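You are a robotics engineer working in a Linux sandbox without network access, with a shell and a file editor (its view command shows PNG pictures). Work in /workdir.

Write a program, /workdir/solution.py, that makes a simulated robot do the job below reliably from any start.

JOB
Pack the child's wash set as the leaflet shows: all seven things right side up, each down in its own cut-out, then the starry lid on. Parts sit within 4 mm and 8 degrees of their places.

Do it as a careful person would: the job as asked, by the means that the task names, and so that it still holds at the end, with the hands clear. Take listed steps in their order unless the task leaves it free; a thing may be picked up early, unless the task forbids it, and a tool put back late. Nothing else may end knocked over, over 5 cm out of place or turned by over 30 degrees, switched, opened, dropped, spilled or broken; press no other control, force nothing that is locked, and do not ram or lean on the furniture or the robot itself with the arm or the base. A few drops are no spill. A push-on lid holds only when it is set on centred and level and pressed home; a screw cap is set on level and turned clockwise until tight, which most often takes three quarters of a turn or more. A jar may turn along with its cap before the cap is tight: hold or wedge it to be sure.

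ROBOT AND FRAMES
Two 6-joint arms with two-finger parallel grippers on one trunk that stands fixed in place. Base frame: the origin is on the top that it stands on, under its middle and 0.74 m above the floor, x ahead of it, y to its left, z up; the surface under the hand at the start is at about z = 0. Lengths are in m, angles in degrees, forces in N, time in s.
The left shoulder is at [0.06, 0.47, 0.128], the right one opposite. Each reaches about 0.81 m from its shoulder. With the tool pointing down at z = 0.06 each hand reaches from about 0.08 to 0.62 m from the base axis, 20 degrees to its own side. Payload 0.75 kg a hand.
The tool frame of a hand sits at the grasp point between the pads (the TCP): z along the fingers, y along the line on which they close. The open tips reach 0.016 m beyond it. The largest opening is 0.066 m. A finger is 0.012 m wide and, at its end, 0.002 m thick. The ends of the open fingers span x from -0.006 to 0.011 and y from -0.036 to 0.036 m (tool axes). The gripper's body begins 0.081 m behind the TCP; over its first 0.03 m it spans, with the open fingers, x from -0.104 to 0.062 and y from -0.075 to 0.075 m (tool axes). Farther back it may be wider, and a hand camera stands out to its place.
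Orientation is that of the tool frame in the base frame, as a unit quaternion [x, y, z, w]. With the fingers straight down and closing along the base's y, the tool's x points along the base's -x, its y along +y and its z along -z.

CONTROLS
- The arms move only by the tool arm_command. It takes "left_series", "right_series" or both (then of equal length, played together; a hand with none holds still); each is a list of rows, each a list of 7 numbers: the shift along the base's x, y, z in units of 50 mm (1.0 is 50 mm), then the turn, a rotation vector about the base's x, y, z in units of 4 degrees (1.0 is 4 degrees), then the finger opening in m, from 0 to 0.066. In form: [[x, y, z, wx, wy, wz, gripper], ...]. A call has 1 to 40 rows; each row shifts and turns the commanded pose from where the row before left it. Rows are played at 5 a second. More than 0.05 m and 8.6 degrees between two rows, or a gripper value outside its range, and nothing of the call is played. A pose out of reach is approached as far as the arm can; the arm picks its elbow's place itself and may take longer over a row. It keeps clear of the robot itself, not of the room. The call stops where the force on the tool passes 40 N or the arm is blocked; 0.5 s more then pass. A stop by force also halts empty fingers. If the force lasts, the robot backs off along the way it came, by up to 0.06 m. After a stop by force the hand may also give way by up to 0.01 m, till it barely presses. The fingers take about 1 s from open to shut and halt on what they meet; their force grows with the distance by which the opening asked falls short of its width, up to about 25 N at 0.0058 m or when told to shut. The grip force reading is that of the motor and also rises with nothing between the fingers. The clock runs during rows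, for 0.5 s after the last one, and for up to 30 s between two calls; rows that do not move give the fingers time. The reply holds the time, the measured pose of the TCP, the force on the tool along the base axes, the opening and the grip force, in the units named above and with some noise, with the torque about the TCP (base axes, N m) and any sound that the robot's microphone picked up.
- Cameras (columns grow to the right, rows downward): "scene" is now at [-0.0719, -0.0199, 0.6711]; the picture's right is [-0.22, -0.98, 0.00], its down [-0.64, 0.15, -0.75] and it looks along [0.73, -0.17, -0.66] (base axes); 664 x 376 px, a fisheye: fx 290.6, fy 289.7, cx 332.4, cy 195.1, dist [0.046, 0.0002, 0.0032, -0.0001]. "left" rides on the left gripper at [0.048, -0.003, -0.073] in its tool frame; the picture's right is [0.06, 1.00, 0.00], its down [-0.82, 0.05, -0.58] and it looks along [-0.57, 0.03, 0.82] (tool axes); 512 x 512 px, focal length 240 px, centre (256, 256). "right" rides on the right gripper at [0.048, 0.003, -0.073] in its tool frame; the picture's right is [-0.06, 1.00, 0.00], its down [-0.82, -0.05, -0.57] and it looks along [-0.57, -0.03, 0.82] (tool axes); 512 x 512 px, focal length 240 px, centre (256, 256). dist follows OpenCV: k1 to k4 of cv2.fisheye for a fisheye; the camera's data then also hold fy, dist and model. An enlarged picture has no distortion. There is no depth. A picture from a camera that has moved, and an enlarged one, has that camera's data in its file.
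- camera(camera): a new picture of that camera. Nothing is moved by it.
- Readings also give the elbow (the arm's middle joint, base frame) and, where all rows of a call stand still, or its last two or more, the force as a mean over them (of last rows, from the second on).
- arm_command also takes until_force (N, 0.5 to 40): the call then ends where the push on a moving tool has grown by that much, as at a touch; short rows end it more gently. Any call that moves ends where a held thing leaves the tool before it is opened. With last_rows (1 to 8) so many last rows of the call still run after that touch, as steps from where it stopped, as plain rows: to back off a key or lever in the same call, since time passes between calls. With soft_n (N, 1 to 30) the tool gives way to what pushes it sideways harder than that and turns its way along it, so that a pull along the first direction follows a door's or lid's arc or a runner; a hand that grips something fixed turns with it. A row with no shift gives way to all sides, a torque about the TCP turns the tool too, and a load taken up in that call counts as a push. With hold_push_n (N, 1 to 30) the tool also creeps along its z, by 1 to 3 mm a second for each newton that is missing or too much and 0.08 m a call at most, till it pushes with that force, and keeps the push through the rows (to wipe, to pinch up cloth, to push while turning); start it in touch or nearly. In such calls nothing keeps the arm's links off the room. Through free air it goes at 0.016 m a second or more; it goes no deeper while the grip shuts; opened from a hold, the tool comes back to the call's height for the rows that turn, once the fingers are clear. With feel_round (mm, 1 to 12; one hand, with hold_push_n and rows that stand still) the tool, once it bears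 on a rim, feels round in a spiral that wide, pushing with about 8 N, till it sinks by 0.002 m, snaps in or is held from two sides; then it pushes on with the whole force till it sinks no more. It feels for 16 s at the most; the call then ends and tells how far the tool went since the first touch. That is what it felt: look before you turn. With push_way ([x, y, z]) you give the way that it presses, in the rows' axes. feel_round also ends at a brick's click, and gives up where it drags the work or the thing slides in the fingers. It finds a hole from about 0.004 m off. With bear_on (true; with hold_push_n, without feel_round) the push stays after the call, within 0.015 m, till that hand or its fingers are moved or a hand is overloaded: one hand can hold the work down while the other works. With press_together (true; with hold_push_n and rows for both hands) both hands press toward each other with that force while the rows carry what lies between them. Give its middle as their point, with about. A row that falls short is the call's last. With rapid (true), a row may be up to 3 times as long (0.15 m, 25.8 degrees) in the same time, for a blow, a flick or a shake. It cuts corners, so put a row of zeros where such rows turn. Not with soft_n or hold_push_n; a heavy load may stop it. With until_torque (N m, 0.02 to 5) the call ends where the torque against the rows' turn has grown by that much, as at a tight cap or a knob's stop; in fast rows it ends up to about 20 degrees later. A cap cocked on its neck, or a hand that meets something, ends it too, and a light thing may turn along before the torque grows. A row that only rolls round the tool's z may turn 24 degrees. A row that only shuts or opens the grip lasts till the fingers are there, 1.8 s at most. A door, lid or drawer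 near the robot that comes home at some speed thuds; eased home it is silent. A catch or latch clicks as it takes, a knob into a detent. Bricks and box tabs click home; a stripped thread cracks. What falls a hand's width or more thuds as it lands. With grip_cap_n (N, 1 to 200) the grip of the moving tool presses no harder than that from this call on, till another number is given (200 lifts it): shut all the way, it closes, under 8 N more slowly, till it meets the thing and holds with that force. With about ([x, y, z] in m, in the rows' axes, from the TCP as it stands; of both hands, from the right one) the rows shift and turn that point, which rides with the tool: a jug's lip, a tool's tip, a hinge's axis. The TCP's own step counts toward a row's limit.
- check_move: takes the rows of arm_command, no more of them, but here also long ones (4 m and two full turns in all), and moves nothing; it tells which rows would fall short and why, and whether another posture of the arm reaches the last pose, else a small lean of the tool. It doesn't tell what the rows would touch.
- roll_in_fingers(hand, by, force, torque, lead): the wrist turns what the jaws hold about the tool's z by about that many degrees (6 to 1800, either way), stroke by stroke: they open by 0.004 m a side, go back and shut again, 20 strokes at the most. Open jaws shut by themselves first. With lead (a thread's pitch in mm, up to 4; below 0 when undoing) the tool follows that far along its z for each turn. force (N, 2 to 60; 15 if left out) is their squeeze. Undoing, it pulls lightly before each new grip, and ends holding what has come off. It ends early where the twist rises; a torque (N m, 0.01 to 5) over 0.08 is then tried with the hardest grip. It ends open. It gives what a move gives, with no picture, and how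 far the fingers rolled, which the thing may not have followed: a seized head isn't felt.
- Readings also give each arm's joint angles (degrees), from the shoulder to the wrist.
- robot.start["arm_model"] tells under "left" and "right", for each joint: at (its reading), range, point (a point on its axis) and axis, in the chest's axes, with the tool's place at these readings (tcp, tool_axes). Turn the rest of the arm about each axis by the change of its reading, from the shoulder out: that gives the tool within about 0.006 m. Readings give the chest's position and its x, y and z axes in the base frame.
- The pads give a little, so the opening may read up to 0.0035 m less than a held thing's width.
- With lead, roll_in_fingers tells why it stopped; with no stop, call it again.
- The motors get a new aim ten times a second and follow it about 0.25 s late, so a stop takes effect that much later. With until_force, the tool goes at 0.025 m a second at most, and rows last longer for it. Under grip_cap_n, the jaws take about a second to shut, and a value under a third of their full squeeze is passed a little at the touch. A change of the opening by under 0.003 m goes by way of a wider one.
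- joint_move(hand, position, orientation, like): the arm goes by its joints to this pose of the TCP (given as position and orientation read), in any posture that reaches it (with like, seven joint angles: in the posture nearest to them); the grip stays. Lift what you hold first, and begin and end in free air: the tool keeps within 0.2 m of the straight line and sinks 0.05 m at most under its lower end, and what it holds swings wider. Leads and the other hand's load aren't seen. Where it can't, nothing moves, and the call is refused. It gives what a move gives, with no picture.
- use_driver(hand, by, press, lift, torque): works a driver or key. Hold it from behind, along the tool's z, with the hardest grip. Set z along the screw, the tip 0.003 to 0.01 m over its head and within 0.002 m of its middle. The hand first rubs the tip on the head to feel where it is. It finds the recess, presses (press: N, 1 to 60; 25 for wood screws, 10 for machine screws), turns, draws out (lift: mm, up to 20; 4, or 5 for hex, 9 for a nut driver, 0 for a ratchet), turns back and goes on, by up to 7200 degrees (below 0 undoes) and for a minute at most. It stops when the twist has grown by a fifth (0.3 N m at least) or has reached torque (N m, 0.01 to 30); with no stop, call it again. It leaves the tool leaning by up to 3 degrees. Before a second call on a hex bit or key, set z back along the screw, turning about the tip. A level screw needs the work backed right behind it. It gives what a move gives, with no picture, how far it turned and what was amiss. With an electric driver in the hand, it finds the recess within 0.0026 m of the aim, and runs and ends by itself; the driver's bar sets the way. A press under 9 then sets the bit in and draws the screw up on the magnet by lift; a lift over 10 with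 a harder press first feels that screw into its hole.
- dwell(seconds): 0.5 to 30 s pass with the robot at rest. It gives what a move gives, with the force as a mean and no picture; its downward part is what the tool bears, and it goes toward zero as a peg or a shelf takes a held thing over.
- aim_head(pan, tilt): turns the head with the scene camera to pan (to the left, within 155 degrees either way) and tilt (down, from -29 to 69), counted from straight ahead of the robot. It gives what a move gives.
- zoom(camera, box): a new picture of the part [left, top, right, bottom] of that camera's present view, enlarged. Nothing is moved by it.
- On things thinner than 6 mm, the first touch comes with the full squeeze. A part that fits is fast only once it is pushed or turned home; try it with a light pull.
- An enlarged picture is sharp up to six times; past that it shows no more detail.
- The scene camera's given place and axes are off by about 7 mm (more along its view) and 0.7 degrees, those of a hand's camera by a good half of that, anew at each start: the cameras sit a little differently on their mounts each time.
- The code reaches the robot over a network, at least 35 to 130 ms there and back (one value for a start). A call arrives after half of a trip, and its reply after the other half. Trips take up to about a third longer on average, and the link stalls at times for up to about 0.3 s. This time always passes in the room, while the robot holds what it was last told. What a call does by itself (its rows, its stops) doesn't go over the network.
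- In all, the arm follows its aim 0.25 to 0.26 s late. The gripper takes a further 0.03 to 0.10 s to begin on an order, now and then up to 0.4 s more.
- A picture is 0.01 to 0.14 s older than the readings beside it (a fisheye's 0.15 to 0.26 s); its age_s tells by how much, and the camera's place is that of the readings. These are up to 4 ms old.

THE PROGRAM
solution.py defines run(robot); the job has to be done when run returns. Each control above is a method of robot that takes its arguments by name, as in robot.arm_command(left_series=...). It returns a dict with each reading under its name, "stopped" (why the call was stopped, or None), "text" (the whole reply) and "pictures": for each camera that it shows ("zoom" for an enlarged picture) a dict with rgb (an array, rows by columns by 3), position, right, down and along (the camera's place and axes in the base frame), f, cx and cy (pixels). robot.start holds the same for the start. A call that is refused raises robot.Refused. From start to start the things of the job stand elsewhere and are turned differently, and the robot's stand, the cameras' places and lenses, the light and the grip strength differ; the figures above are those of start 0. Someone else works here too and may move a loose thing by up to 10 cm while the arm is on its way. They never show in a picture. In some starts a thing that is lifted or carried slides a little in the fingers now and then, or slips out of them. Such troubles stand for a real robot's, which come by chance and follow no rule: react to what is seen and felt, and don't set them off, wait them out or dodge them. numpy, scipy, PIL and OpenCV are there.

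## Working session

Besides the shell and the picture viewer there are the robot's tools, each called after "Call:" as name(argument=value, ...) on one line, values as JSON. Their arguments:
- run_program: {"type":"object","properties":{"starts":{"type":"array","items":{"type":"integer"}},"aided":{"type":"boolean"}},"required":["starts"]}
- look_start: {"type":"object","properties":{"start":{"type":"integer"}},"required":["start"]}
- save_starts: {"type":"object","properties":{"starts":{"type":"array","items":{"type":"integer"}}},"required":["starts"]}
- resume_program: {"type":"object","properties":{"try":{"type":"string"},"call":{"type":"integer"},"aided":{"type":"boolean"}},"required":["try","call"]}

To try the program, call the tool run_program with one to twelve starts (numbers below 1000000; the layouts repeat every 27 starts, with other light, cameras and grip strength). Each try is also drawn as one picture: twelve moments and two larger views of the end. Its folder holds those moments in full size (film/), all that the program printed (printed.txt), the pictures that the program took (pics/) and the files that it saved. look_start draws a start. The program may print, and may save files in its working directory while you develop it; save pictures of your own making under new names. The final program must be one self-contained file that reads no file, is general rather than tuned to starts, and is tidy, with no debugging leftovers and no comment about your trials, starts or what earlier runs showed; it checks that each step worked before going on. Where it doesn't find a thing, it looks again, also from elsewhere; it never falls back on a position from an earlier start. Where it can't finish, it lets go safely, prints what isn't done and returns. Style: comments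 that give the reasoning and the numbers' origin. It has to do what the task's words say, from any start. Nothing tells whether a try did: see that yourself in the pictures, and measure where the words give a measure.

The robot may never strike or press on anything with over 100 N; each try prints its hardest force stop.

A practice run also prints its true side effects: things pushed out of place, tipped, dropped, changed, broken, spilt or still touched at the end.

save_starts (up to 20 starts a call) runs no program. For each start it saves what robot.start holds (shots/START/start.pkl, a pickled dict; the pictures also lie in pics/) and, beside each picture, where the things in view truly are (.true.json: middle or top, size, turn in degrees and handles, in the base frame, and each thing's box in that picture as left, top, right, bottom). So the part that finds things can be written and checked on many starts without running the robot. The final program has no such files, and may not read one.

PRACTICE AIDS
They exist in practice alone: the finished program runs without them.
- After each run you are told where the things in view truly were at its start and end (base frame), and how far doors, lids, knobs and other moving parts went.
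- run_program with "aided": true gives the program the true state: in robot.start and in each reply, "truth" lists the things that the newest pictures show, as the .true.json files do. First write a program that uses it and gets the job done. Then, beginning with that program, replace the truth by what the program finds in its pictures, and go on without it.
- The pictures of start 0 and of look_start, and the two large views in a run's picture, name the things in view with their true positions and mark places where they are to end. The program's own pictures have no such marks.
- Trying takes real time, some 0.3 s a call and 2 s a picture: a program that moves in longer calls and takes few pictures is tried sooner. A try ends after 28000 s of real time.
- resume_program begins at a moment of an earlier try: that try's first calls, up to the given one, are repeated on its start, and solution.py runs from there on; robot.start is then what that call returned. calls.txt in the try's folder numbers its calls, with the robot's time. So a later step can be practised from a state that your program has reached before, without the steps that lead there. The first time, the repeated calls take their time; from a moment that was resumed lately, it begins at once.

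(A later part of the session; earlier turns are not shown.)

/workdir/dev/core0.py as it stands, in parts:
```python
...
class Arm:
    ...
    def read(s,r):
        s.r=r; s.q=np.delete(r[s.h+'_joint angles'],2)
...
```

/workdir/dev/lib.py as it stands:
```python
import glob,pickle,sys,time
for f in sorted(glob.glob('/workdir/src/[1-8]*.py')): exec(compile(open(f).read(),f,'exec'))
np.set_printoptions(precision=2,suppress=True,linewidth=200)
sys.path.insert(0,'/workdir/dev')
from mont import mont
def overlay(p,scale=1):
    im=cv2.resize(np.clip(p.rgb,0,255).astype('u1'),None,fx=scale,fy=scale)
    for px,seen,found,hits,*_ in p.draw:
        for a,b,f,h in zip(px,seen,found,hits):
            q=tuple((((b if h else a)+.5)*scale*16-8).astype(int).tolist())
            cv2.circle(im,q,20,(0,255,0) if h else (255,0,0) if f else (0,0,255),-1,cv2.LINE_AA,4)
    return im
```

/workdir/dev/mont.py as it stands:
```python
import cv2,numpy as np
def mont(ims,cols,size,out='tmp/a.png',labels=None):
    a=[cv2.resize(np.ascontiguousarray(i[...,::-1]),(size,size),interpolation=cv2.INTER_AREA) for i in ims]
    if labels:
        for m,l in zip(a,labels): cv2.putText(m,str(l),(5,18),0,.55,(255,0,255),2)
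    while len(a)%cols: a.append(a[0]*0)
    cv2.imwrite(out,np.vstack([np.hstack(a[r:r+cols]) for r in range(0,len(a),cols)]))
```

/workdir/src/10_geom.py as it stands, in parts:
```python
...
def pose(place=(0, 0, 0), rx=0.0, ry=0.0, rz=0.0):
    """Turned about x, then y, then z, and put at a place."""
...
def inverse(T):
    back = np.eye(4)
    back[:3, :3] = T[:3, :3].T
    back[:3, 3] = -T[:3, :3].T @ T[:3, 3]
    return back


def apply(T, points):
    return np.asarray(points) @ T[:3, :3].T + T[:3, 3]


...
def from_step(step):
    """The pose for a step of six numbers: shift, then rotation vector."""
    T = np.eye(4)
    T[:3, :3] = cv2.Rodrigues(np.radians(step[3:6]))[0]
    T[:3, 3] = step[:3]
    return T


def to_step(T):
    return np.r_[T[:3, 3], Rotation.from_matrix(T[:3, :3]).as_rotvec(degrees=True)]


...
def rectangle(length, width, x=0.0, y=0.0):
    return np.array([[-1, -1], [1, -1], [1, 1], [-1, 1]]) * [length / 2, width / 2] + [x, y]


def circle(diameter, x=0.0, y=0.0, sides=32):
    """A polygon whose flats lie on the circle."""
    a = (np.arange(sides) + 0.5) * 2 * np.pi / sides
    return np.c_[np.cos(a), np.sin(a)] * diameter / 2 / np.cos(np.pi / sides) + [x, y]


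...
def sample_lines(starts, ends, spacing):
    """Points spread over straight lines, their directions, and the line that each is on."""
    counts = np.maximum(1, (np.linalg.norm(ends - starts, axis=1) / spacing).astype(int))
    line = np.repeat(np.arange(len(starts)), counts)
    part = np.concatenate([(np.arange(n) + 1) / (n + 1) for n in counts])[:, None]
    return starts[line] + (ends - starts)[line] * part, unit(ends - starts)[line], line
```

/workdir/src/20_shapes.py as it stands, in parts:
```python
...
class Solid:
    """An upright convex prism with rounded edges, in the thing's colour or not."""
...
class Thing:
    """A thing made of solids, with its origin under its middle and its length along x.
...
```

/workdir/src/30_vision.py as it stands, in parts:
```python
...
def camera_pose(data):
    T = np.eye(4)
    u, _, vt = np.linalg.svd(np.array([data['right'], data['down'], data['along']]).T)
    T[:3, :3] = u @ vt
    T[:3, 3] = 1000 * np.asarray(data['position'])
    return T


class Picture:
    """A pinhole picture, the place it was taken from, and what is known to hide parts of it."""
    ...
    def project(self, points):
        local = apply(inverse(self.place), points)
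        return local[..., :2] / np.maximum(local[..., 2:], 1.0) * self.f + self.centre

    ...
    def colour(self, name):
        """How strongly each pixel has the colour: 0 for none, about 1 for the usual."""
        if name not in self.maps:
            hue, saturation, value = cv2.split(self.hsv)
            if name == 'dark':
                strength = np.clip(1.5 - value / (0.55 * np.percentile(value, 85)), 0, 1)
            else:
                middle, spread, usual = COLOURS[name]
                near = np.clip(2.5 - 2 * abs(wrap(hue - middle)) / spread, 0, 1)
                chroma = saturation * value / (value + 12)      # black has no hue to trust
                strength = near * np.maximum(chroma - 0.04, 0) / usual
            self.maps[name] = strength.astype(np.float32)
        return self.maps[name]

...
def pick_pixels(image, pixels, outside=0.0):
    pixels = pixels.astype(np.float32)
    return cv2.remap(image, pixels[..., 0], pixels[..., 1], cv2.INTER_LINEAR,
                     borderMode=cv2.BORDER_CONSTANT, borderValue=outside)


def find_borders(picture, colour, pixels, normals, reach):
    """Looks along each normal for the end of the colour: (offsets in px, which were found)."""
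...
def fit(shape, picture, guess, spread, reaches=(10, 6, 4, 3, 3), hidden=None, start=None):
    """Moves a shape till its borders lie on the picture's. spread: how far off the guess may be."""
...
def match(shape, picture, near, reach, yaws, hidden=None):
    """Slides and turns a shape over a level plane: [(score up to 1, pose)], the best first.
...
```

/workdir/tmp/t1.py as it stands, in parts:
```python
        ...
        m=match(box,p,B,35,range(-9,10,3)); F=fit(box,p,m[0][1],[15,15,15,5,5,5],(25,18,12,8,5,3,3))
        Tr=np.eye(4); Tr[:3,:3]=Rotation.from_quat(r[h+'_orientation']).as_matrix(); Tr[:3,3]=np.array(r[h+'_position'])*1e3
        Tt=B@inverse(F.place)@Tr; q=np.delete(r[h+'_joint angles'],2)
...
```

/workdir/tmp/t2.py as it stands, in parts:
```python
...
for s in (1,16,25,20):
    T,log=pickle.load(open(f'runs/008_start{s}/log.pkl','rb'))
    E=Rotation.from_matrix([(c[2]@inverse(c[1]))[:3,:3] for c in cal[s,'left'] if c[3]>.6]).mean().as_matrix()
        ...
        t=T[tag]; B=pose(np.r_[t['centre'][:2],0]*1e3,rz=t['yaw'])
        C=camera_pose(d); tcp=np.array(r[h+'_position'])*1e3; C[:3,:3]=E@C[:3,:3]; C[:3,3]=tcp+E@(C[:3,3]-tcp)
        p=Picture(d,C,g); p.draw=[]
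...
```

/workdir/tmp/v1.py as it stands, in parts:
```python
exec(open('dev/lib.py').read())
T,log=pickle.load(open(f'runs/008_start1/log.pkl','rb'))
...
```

View /workdir/tmp/a.png

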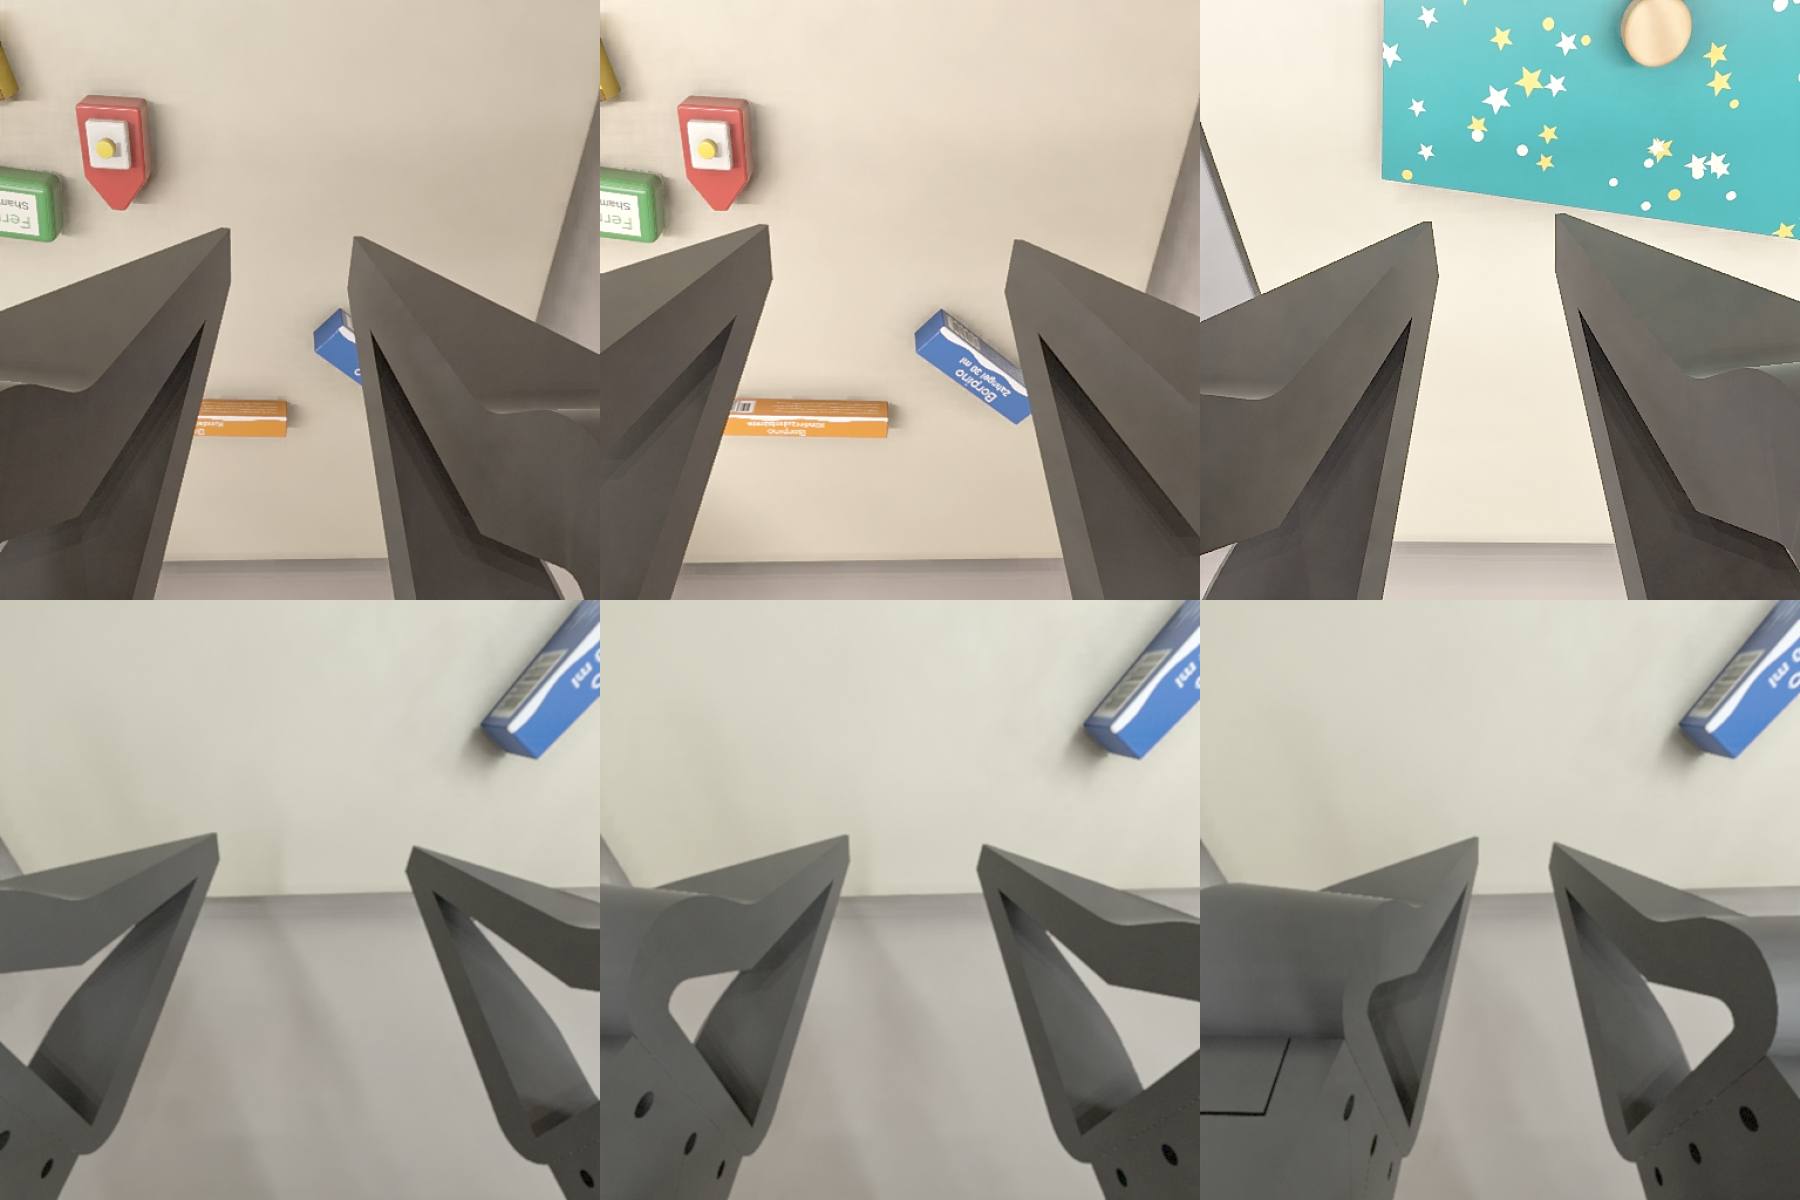

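```bash
cd /workdir && cat > tmp/t4.py <<'E'
exec(open('dev/lib.py').read())
from scipy.optimize import least_squares
def lines(par,opening,sg):
    w,t,ox,oy,ix,iy,y0=par
    A=np.array([w/2,t,16]); A2=np.array([w/2,0,16]); B=np.array([-w/2,0,16])
    L=[(A+30*np.array([ox,oy,-1]),A),(A2,B),(B,B+35*np.array([ix,iy,-1]))]
    return [((a+[0,opening/2+y0,0])*[1,sg,1],(b+[0,opening/2+y0,0])*[1,sg,1]) for a,b in L]
data=[]
for s in (1,16,25,20):
    T,log=pickle.load(open(f'runs/008_start{s}/log.pkl','rb'))
    for tag,h,r,c,d in log[3:9]:
        Tr=np.eye(4); Tr[:3,:3]=Rotation.from_quat(r[h+'_orientation']).as_matrix(); Tr[:3,3]=np.array(r[h+'_position'])*1e3
        p=Picture(d,inverse(Tr)@camera_pose(d),(1,1,1)); v=cv2.GaussianBlur(p.hsv[...,2],(0,0),.8)
        m=(p.colour('dark')>.5).astype('u1'); n,lab=cv2.connectedComponents(cv2.morphologyEx(m,cv2.MORPH_OPEN,np.ones((3,3))))
        pts=[]
        for sg in (-1,1):
            half=(np.arange(512)<250) if sg<0 else (np.arange(512)>=250)
            ids=lab[430:500][:,half]; k=np.bincount(ids[ids>0]).argmax(); mm=(lab==k)&half
            c=max(cv2.findContours(mm.astype('u1'),0,1)[0],key=len)[:,0].astype(float)
            top=c[:,1].min(); tip=c[c[:,1]==top].mean(0); d_=(c-tip)*[sg,1]
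            groups=[(d_[:,0]>12)&(d_[:,0]<70)&(d_[:,1]<d_[:,0]*.8),(d_[:,1]>6)&(d_[:,1]<36)&(d_[:,0]<3),(d_[:,1]>55)&(d_[:,1]<200)&(d_[:,0]<d_[:,1]*.6)]
            for gi,gm in enumerate(groups):
                gm&=(c[:,0]>8)&(c[:,0]<503)
                q=c[gm]
                if len(q)<15: continue
                l=cv2.fitLine(q.astype('f4'),cv2.DIST_HUBER,0,.01,.01).ravel(); nn=np.array([-l[1],l[0]]); 
                if nn@([[sg,-3],[-sg,0],[-sg,0]][gi])<0: nn=-nn
                q=q-((q-l[2:])@nn)[:,None]*nn; q=q[::max(1,len(q)//12)]
                o,f=find_borders(p,'dark',q,np.tile(nn,(len(q),1)),4)
                if f.sum()>3: pts.append((sg,gi,(q+o[:,None]*nn)[f],nn))
        data.append((s,h,p,r[h+'_opening']*1e3,pts))
keys=sorted({d[:2] for d in data})
for h in('left','right'): print(h,to_step(np.mean([d[2].place for d in data if d[1]==h],0)), np.std([d[2].place[:3,3] for d in data if d[1]==h],0),[d[2].f for d in data if d[1]==h][::3])
def res(x):
    R=[]
    for s,h,p,op,pts in data:
        k=keys.index((s,h)); D=from_step(x[7+7*k:13+7*k]); V=inverse(p.place@D)
        for sg,gi,q,nn in pts:
            a,b=apply(V,lines(x[:7],op,sg)[gi]); n=np.cross(a,b); n/=np.linalg.norm(n[:2]); n*=np.sign(n[:2]@nn)
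            R.append((np.c_[(q-p.centre)/p.f,np.ones(len(q))]@n*p.f-x[13+7*k])/.5)
    return np.r_[np.concatenate(R),(x[7:].reshape(-1,7)/[3,3,3,.4,.4,.4,.2]).ravel()]
x=np.r_[11,2,.3,.35,-.1,0,0,np.zeros(7*len(keys))]
r=least_squares(res,x,loss='soft_l1'); print(r.x[:7].round(3).tolist(),np.sqrt(np.diag(np.linalg.inv(r.jac.T@r.jac)))[:7],np.median(abs(r.fun))*.5,np.percentile(abs(r.fun),95)*.5)
for k,v in zip(keys,r.x[7:].reshape(-1,7)): print(k,v)
E
python3 tmp/t4.py
```

```text
left [ 47.43  -3.35 -72.57 -28.09 -26.47  83.66] [0.23 0.21 0.09] [511.7, 511.7, 511.7, 511.7]
right [ 47.49   2.35 -74.11 -26.94 -28.52  90.2 ] [0.11 0.14 0.24] [511.7, 511.7, 511.7, 511.7]
[8.36, 10.022, 17.853, 5.521, -0.516, 0.107, 1.06] [3.94 1.32 0.5  0.   0.02 0.   0.08] 1.551442058672416 40.51149926166162
(1, 'left') [ 2.26  1.6  -0.09  0.62 -0.53 -1.46  0.09]
(1, 'right') [ -3.8    2.66   9.59   0.88   5.7   -0.21 -10.68]
(16, 'left') [ 11.44 -29.48  -0.88 -20.05  -4.94   0.72  -1.38]
(16, 'right') [ 2.94 10.1  -1.93  2.94 -0.21 -1.01 22.58]
(20, 'left') [-22.37 -20.54   7.59  -0.77  13.97  -7.99 -28.88]
(20, 'right') [ 0.84 12.97  4.53  4.59  0.34 -0.07  6.19]
(25, 'left') [-5.37 14.21 -6.42  5.35  0.32  0.01  4.51]
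(25, 'right') [-9.57  0.21 10.04 -0.85  5.8   0.16 -1.53]
```

```bash
cd /workdir && cat >> tmp/t4.py <<'E'
ims=[]
for s,h,p,op,pts in data:
    im=p.rgb.astype('u1').copy()
    for sg,gi,q,nn in pts:
        for a in q: cv2.circle(im,tuple(a.round().astype(int).tolist()),3,[(255,0,0),(0,255,0),(0,0,255)][gi],-1)
    for sg in(-1,1):
        for l in lines(x[:7],op,sg): cv2.polylines(im,[p.project(np.array(l)).astype('i4')],False,(255,0,255),2)
    ims.append(im)
mont(ims,6,300)
E
python3 tmp/t4.py >/dev/null
```

```text
(no output)
```

View /workdir/tmp/a.png

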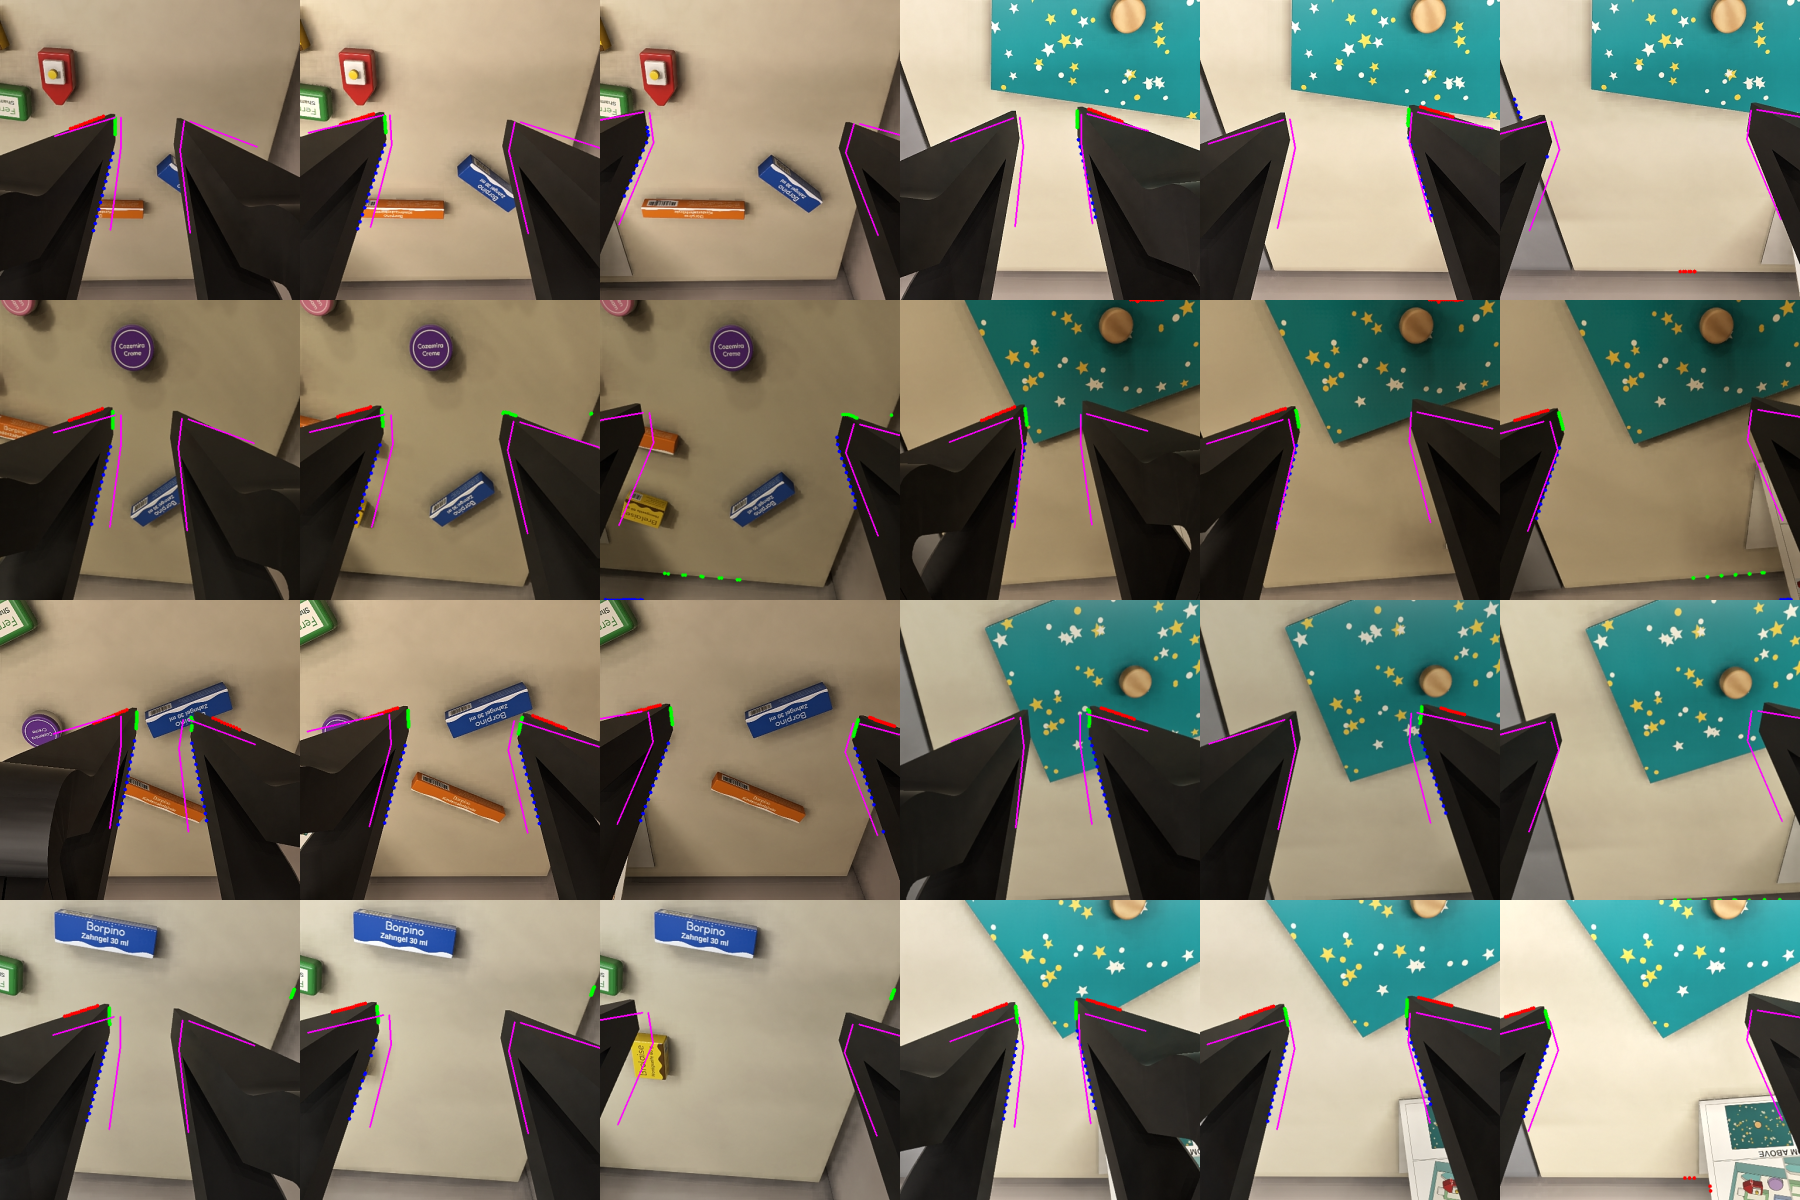

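```bash
cd /workdir && python3 - <<'E'
s=open('src/30_vision.py').read()
s=s.replace("""                strength = np.clip(1.5 - value / (0.55 * np.percentile(value, 85)), 0, 1)
""","""                dim, bright = np.log(np.percentile(value, [20, 85]) + [5, 6])
                strength = np.clip((bright - np.log(value + 5)) / (bright - dim), 0, 1) ** 1.5
""")
open('src/30_vision.py','w').write(s)
E
cat > tmp/t4.py <<'E'
exec(open('dev/lib.py').read())
from scipy.optimize import least_squares
def lines(par,opening,sg):
    w,t,ox,oy,ix,iy,y0=par
    A=np.array([w/2,t,16]); A2=np.array([w/2,0,16]); B=np.array([-w/2,0,16])
    L=[(A+20*np.array([ox,oy,-1]),A),(A2,B),(B,B+35*np.array([ix,iy,-1]))]
    return [((a+[0,opening/2+y0,0])*[1,sg,1],(b+[0,opening/2+y0,0])*[1,sg,1]) for a,b in L]
class Fi:
    colour='dark'
    def __init__(s,par,op):
        L=np.array([l for sg in(-1,1) for l in lines(par,op,sg)]); s.p,s.a,s.l=sample_lines(L[:,0],L[:,1],1.2)
        s.o=np.array([[1,-.3,0],[0,1,0],[0,1,0],[1,.3,0],[0,-1,0],[0,-1,0]],float)[s.l]
    def borders(s,eye): return s.p,s.a,s.o
par=np.array([10,2,.3,.35,-.1,0,.5])
for it in range(2):
  data=[];ims=[]
  for s in (1,16,25,20):
    T,log=pickle.load(open(f'runs/008_start{s}/log.pkl','rb'))
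    for tag,h,r,c,d in log[3:9]:
        Tr=np.eye(4); Tr[:3,:3]=Rotation.from_quat(r[h+'_orientation']).as_matrix(); Tr[:3,3]=np.array(r[h+'_position'])*1e3
        p=Picture(d,inverse(Tr)@camera_pose(d),(1,1,1)); p.draw=[]; op=r[h+'_opening']*1e3; M=Fi(par,op)
        F=fit(M,p,np.eye(4),[4,4,4,.5,.5,.5],(45,30,15,10,6,6)); p.draw=p.draw[-1:]; px,seen,f,hit,b,rs,P=p.draw[0]; ims.append(overlay(p))
        l=M.l[[np.argmin(np.linalg.norm(M.p-q,axis=1)) for q in P]]; pts=[]
        for k in range(6):
            m=(l==k)&f
            if m.sum()>2: pts.append((-1 if k<3 else 1,k%3,seen[m],(p.project(P[m]+M.o[M.l==k][0])-p.project(P[m]))[0]))
        data.append((s,h,p,op,pts))
        if it: print(s,h,round(F.share,2),to_step(F.place))
  keys=sorted({d[:2] for d in data})
  def res(x):
    R=[]
    for s,h,p,op,pts in data:
        k=keys.index((s,h)); D=from_step(x[7+7*k:13+7*k]); V=inverse(p.place@D)
        for sg,gi,q,nn in pts:
            a,b=apply(V,lines(x[:7],op,sg)[gi]); n=np.cross(a,b); n/=np.linalg.norm(n[:2]); n*=np.sign(n[:2]@nn)
            R.append((np.c_[(q-p.centre)/p.f,np.ones(len(q))]@n*p.f-x[13+7*k])/1)
    return np.r_[np.concatenate(R),(x[7:].reshape(-1,7)/[3,3,3,.4,.4,.4,.2]).ravel()]
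  x=np.r_[par,np.zeros(7*len(keys))]
  r=least_squares(res,x,loss='soft_l1'); par=r.x[:7]; print(r.x[:7].round(3).tolist(),np.sqrt(np.diag(np.linalg.inv(r.jac.T@r.jac)))[:7],np.median(abs(r.fun)),np.percentile(abs(r.fun),95))
for k,v in zip(keys,r.x[7:].reshape(-1,7)): print(k,v)
mont(ims[::2],6,300)
E
python3 tmp/t4.py
```

```text
[9.928, 1.724, 0.199, 0.446, -0.365, 0.102, -0.133] [0.13 0.35 0.01 0.03 0.01 0.   0.03] 0.2955173076934787 1.2719037259476438
1 left 0.99 [ 0.85 -2.29  1.66 -0.06 -0.14  0.43]
1 left 0.98 [ 0.69 -2.23  1.43 -0.02 -0.1   0.34]
1 left 0.73 [ 0.43 -2.3   1.73 -0.12 -0.06  0.23]
1 right 1.0 [ 2.93 -1.27  0.31 -0.29  0.23 -0.31]
1 right 1.0 [ 3.52 -1.26 -1.04 -0.33  0.26 -0.2 ]
1 right 0.62 [ 3.89 -1.11 -1.98 -0.18  0.18  0.02]
16 left 0.97 [ 2.42 -2.89  1.65  0.42 -0.03  0.19]
16 left 1.0 [ 2.75 -3.27  1.8   0.3  -0.01  0.02]
16 left 0.8 [ 2.57 -3.3   2.4   0.32  0.07 -0.07]
16 right 0.97 [ 2.32  1.01  6.78 -0.76 -0.18 -0.33]
16 right 0.87 [ 2.62  1.07  5.83 -0.7  -0.3  -0.19]
16 right 0.87 [ 2.62  1.02  5.97 -0.69 -0.26 -0.25]
25 left 0.97 [ 0.38  4.64  7.17 -0.06  0.21  0.3 ]
25 left 1.0 [-0.15  4.75  8.42 -0.04  0.3   0.28]
25 left 0.91 [-0.28  4.78  8.68 -0.03  0.32  0.23]
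25 right 1.0 [ 4.05  2.61 -1.66 -0.27 -0.13 -0.1 ]
25 right 1.0 [ 4.59  2.58 -2.63 -0.14 -0.12  0.14]
25 right 0.6 [ 4.52  2.48 -1.98 -0.1  -0.14  0.06]
20 left 1.0 [ 5.23 -3.4  -1.31  0.26  0.01  0.45]
20 left 0.99 [ 4.94 -3.67 -0.69  0.31  0.01  0.37]
20 left 0.81 [ 5.01 -3.5  -0.85  0.23  0.09  0.31]
20 right 1.0 [ 5.87 -0.98  0.6   0.17  0.08 -0.36]
20 right 1.0 [ 6.02 -1.02  0.81  0.2   0.18 -0.18]
20 right 0.89 [ 5.77 -1.19  1.    0.2   0.14 -0.08]
[9.916, 1.769, 0.2, 0.443, -0.367, 0.103, -0.134] [0.12 0.31 0.01 0.03 0.01 0.   0.03] 0.29804973755177644 1.2629126930241774
(1, 'left') [ 2.13  2.08 -1.3   0.22  0.09 -0.27 -0.19]
(1, 'right') [ 1.95  1.13  4.48 -0.3  -0.37 -0.01  1.15]
(16, 'left') [ 1.51  3.01 -0.2  -0.26  0.87  0.12 -0.01]
(16, 'right') [ 0.49  5.92 -3.01  0.27 -0.82 -0.22  0.29]
(20, 'left') [ 2.51  3.65  3.47 -0.13  0.49 -0.19 -0.11]
(20, 'right') [ 0.29  5.25  2.39 -0.05  0.63  0.19 -0.14]
(25, 'left') [-4.72  4.06 -7.93 -0.44  0.01 -0.25 -0.36]
(25, 'right') [-2.73  2.41  4.96  0.11  0.24 -0.33  0.18]
```

```bash
cd /workdir && cat > tmp/t5.py <<'E'
exec(open('dev/lib.py').read())
box=Box(CUT_OUTS); g=np.array([.94,1,1.16]); rows=[];lids=[]; out={}
for s in (1,16,25,20):
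    T,log=pickle.load(open(f'runs/008_start{s}/log.pkl','rb'))
    tr={t['name']:t for t in (lambda j:j if isinstance(j,list) else j['things'])(__import__('json').load(open(f'shots/{s}/pics/000_scene.true.json')))}
    t=T['wash set box']; B=pose(np.r_[t['centre'][:2],0]*1e3,rz=t['yaw'])
    p=Picture(log[2][4],camera_pose(log[2][4]),g); m=match(box,p,pose(B[:3,3]),40,range(0,360,5)); F=fit(box,p,m[0][1],[10,10,10,2,2,3])
    p.place=B@inverse(F.place)@p.place; out[s]=p.place
    l=tr['wash set leaflet']; print(l)
    Lf=pose(np.r_[l['centre'][:2],0]*1e3,rz=l['yaw']+90)
    a=np.radians(27); U,V=np.meshgrid(np.arange(-230,230,1.),np.arange(230,-20,-1.))
    P=np.stack([-96.5+V*np.sin(a),-U,V*np.cos(a)],-1)
    rows.append(pick_pixels(p.rgb,p.project(apply(Lf,P))))
    t=T['starry lid']; X=pose(np.r_[t['centre'][:2],0]*1e3,rz=t['yaw'])
    U,V=np.meshgrid(np.arange(-230,230,1.)/1.5,np.arange(170,-170,-1.)/1.5)
    lids.append(pick_pixels(p.rgb,p.project(apply(X,np.stack([U,V,U*0+22],-1)))))
pickle.dump(out,open('tmp/scenecal.pkl','wb'))
cv2.imwrite('tmp/a.png',np.clip(np.vstack([np.hstack(rows),np.hstack(lids)]),0,255).astype('u1')[...,::-1])
E
python3 tmp/t5.py; ls runs/004_start24/pics
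```

```text
{'name': 'wash set leaflet', 'centre': [0.656, -0.045, 0.133], 'size': [0.42, 0.193, 0.265], 'yaw': -91.0, 'tilt': 0, 'foot_top_z': [0.0, 0.265], 'box': [149, -40, 332, 102]}
{'name': 'wash set leaflet', 'centre': [0.604, -0.06, 0.133], 'size': [0.42, 0.193, 0.265], 'yaw': -90.0, 'tilt': 0, 'foot_top_z': [0.0, 0.265], 'box': [228, 139, 378, 255]}
{'name': 'wash set leaflet', 'centre': [0.649, 0.02, 0.133], 'size': [0.42, 0.193, 0.265], 'yaw': -90.0, 'tilt': 0, 'foot_top_z': [0.0, 0.265], 'box': [313, 39, 472, 159]}
{'name': 'wash set leaflet', 'centre': [0.643, -0.116, 0.133], 'size': [0.42, 0.193, 0.265], 'yaw': -84.0, 'tilt': 0, 'foot_top_z': [0.0, 0.265], 'box': [224, -31, 393, 95]}
000_left.json
000_left.png
000_right.json
000_right.png
000_scene.json
000_scene.png
002_scene.json
002_scene.png
003_zoom.json
003_zoom.png
004_zoom.json
004_zoom.png
005_zoom.json
005_zoom.png
006_zoom.json
006_zoom.png
007_zoom.json
007_zoom.png
008_zoom.json
008_zoom.png
009_zoom.json
009_zoom.png
010_zoom.json
010_zoom.png
011_zoom.json
011_zoom.png
012_zoom.json
012_zoom.png
013_zoom.json
013_zoom.png
014_zoom.json
014_zoom.png
015_zoom.json
015_zoom.png
016_zoom.json
016_zoom.png
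```

View /workdir/tmp/a.png

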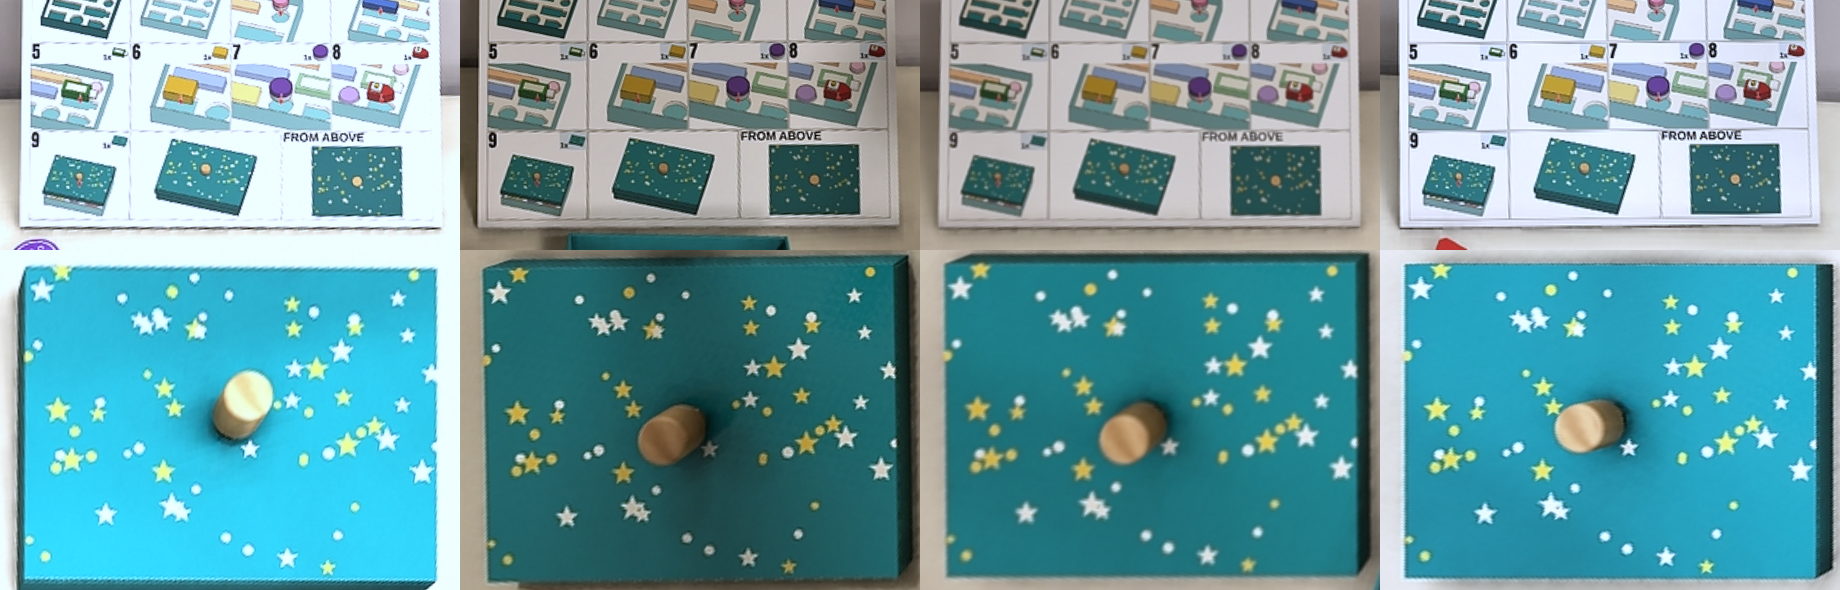

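```bash
cd /workdir && cat > tmp/t6.py <<'E'
exec(open('dev/lib.py').read())
import json
g=np.array([.94,1,1.16]); cal=pickle.load(open('tmp/scenecal.pkl','rb'))
s=1; T,log=pickle.load(open(f'runs/008_start{s}/log.pkl','rb'))
p=Picture(log[2][4],cal[s],g); Lf=pose((656,-45,0),rz=-1)
a=np.radians(27); U,V=np.meshgrid(np.arange(-220,220,.25),np.arange(110,-10,-.25))
im=pick_pixels(p.rgb,p.project(apply(Lf,np.stack([-96.5+V*np.sin(a),-U,V*np.cos(a)],-1))))
im=np.clip(im,0,255).astype('u1')
m=pick_pixels(p.colour('teal'),p.project(apply(Lf,np.stack([-96.5+V*np.sin(a),-U,V*np.cos(a)],-1))))>.55
for c in cv2.findContours(m.astype('u1'),0,1)[0]:
    if cv2.contourArea(c)>20000:
        h=cv2.approxPolyDP(cv2.convexHull(c),8,True)[:,0]; print(np.c_[h[:,0]/4-220,110-h[:,1]/4].round().astype(int).tolist())
z=[cv2.imread(f'runs/004_start24/pics/{i:03d}_zoom.png')[...,::-1] for i in range(3,17)]
mont(z,7,250,'tmp/b.png',list(range(3,17)))
b=cv2.imread('tmp/b.png'); cv2.imwrite('tmp/a.png',np.vstack([im[:,:1750,::-1],b]))
E
python3 tmp/t6.py
```

```text
[[-175, 73], [-162, 73], [-116, 63], [-118, 49], [-127, 26], [-186, 37], [-186, 42]]
[[82, 76], [96, 84], [170, 83], [171, 16], [83, 15]]
[[-58, 91], [25, 73], [23, 61], [7, 18], [0, 17], [-73, 33], [-74, 44]]
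```

View /workdir/tmp/a.png

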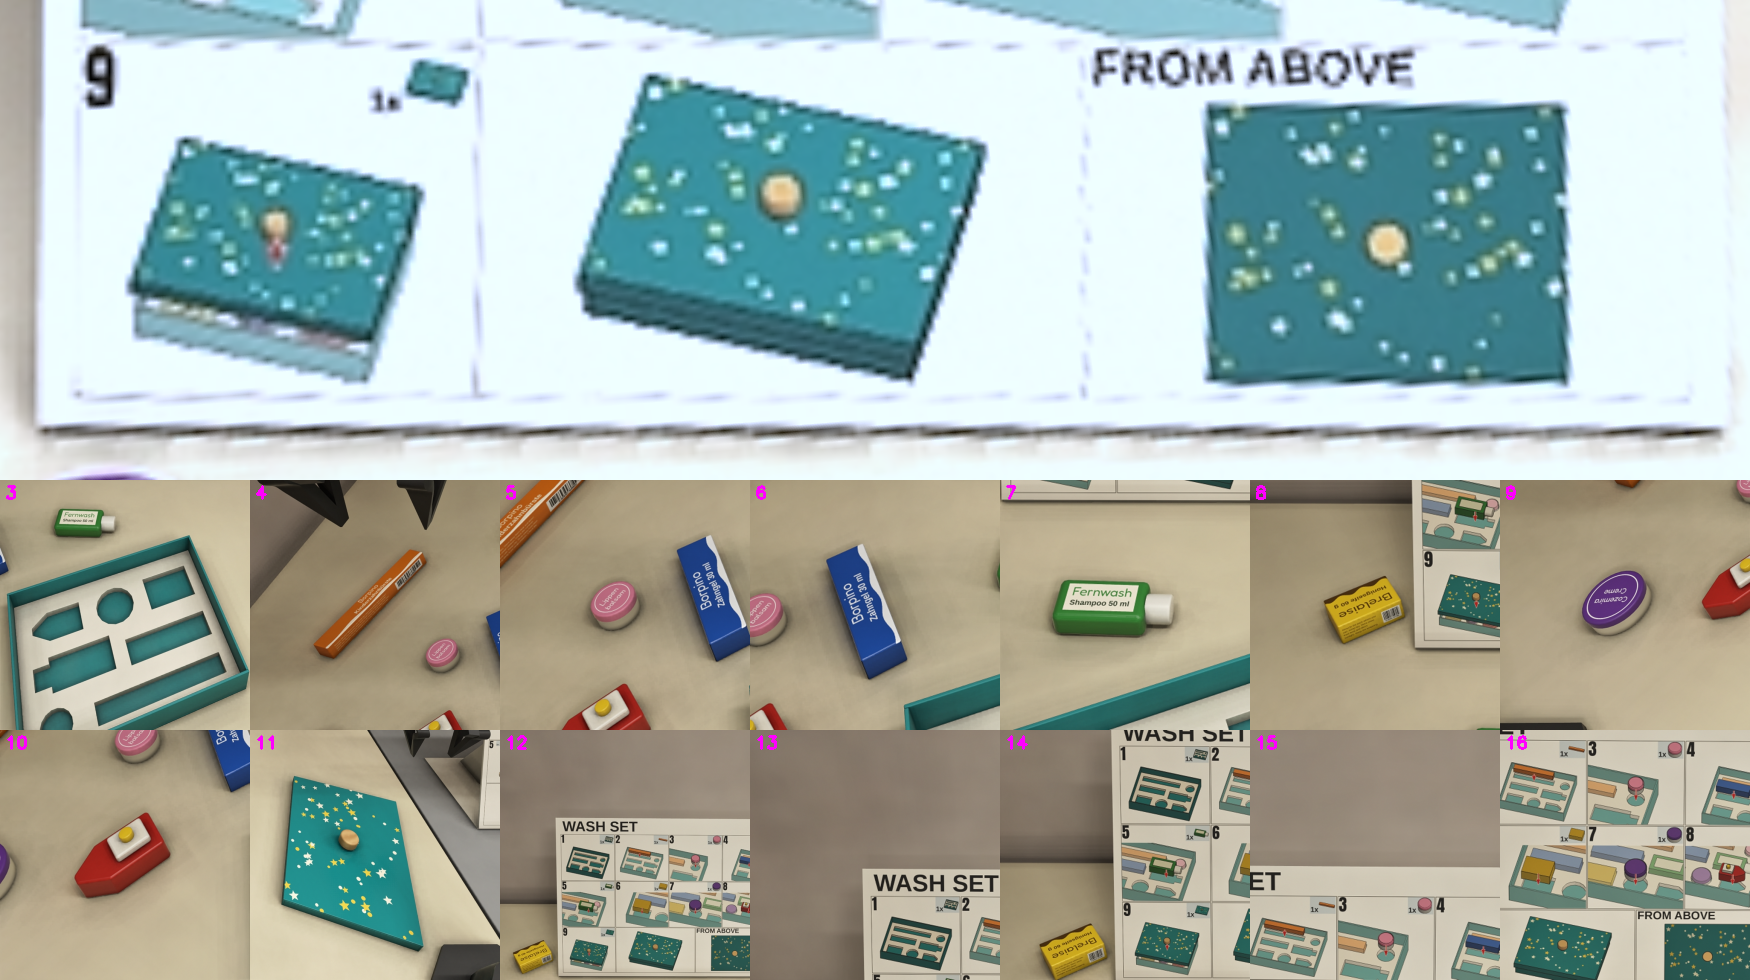

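```bash
cd /workdir && cat > tmp/t7.py <<'E'
exec(open('dev/lib.py').read())
g=np.array([.94,1,1.16]); sc=pickle.load(open('tmp/scenecal.pkl','rb')); cal=pickle.load(open('tmp/cal.pkl','rb'))
def mk(h,l=275,w=210,r=.5): return Thing('lid','teal',[Solid(rectangle(l,w),0,h,r,spacing=4)])
P=[]
for s in (1,16,25,20):
    T,log=pickle.load(open(f'runs/008_start{s}/log.pkl','rb')); t=T['starry lid']; X=pose(np.r_[t['centre'][:2],0]*1e3,rz=t['yaw'])
    p=Picture(log[2][4],sc[s],g); P.append((p,X,[5,5,.5,.1,.1,2],s))
    E=Rotation.from_matrix([(c[2]@inverse(c[1]))[:3,:3] for c in cal[s,'right'] if c[3]>.6]).mean().as_matrix()
    for tag,h,r,c,d in log:
        if tag!='lid': continue
        C=camera_pose(d); tcp=np.array(r[h+'_position'])*1e3; C[:3,:3]=E@C[:3,:3]; C[:3,3]=tcp+E@(C[:3,3]-tcp)
        p=Picture(d,C,g); p.hidden=cv2.dilate(((p.rgb.max(2)<70)&(p.colour('teal')<.2)).astype('u1'),np.ones((7,7))); P.append((p,X,[15,15,15,2,2,3],s))
st=[fit(mk(22),p,X,sp,(25,18,12,8,5,3,3)) for p,X,sp,s in P]
for h in (19,20,21,22,23,24,25):
    o=[]
    for (p,X,sp,s),F0 in zip(P,st):
        p.draw=[]; F=fit(mk(h),p,X,sp,(8,5,3,3),start=F0.place); _,_,f,hit,b,res,_=p.draw[-1]; o.append((np.mean(np.where(f,res**2/(res**2+.5**2),1)),F.place[2,3],sp[0]))
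    o=np.array(o); print(h,o[o[:,2]==5,0],o[o[:,2]==5,1],o[o[:,2]!=5,0].mean().round(3))
k=4; U,V=np.meshgrid(np.arange(-140,140,1/k),np.arange(-108,108,1/k)); ms=[]
for (p,X,sp,s),F0 in zip(P,st):
    if sp[0]!=5: continue
    F=fit(mk(22),p,X,sp,(8,5,3,3),start=F0.place); im=pick_pixels(p.rgb,p.project(apply(F.place,np.stack([U,V,U*0+22],-1))))[...,0]
    ms.append((im-np.median(im))/(np.percentile(im,98.5)-np.median(im)))
m=np.median(ms,0); out=[]
for c in cv2.findContours((m>.5).astype('u1'),0,1)[0]:
    a=cv2.contourArea(c); (x,y),r=cv2.minEnclosingCircle(c)
    if a>150 and a/(np.pi*r*r)>.8:
        M=cv2.moments(c); cx,cy=M['m10']/M['m00'],M['m01']/M['m00']
        w=[]
        for q in ms:
            x0,y0=int(cx)-20,int(cy)-20; 
            if x0<0 or y0<0: continue
            pch=np.clip(q[y0:y0+41,x0:x0+41]-.3,0,.3); yy,xx=np.mgrid[:41,:41]; pch=pch*(np.hypot(xx-20,yy-20)<20)
            w.append([(pch*xx).sum()/pch.sum()+x0,(pch*yy).sum()/pch.sum()+y0])
        out.append((cx/k-140,cy/k-108,np.sqrt(a/np.pi)/k+.12,*np.std(w,0)/k))
out=np.array(sorted(out)); print(out); print([tuple(v) for v in out[:,:2].round(1).tolist()])
E
python3 tmp/t7.py
```

```text
19 [0.11 0.27 0.09 0.05] [0.38 0.15 0.12 0.18] 0.179
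20 [0.1  0.26 0.1  0.05] [0.34 0.07 0.05 0.1 ] 0.179
21 [0.11 0.25 0.09 0.05] [ 0.28  0.01 -0.04  0.03] 0.178
22 [0.12 0.26 0.1  0.07] [ 0.2  -0.07 -0.13 -0.04] 0.177
23 [0.13 0.26 0.11 0.12] [ 0.1  -0.15 -0.23 -0.12] 0.19
24 [0.14 0.27 0.1  0.19] [ 0.   -0.18 -0.35 -0.19] 0.196
25 [0.15 0.29 0.1  0.25] [-0.1  -0.25 -0.44 -0.24] 0.198
[[-128.94   51.53    2.69    0.05    0.07]
 [-123.07  -89.81    3.05    0.12    0.14]
 [-116.16  -30.57    3.53    0.14    0.18]
 [-103.78   -6.17    3.36    0.09    0.08]
 [ -92.84  -22.71    3.45    0.01    0.13]
 [ -72.69   83.18    2.93    0.16    0.13]
 [ -68.65  -20.84    2.41    0.2     0.17]
 [ -61.06  -17.31    3.5     0.1     0.09]
 [ -55.7    32.08    2.2     0.15    0.04]
 [ -39.33   87.54    3.56    0.19    0.15]
 [ -24.61   97.13    2.87    0.23    0.2 ]
 [ -22.92  -44.48    2.86    0.18    0.09]
 [ -19.     70.95    2.72    0.19    0.21]
 [  -2.84  -76.65    3.1     0.13    0.08]
 [  -1.56   85.4     2.53    0.26    0.13]
 [  11.96  -84.96    3.32    0.17    0.12]
 [  31.17   12.13    2.29    0.51    0.11]
 [  51.95    7.29    2.95    0.24    0.11]
 [  55.16   74.43    3.33    0.27    0.15]
 [  65.38  -20.08    3.81    0.23    0.11]
 [  71.51  -74.76    2.91    0.21    0.13]
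 [  82.93  -55.84    2.48    0.23    0.05]
 [  86.87   -5.99    3.22    0.28    0.13]
 [ 121.84   99.39    3.28    0.34    0.09]]
[(-128.9, 51.5), (-123.1, -89.8), (-116.2, -30.6), (-103.8, -6.2), (-92.8, -22.7), (-72.7, 83.2), (-68.6, -20.8), (-61.1, -17.3), (-55.7, 32.1), (-39.3, 87.5), (-24.6, 97.1), (-22.9, -44.5), (-19.0, 71.0), (-2.8, -76.6), (-1.6, 85.4), (12.0, -85.0), (31.2, 12.1), (51.9, 7.3), (55.2, 74.4), (65.4, -20.1), (71.5, -74.8), (82.9, -55.8), (86.9, -6.0), (121.8, 99.4)]
```

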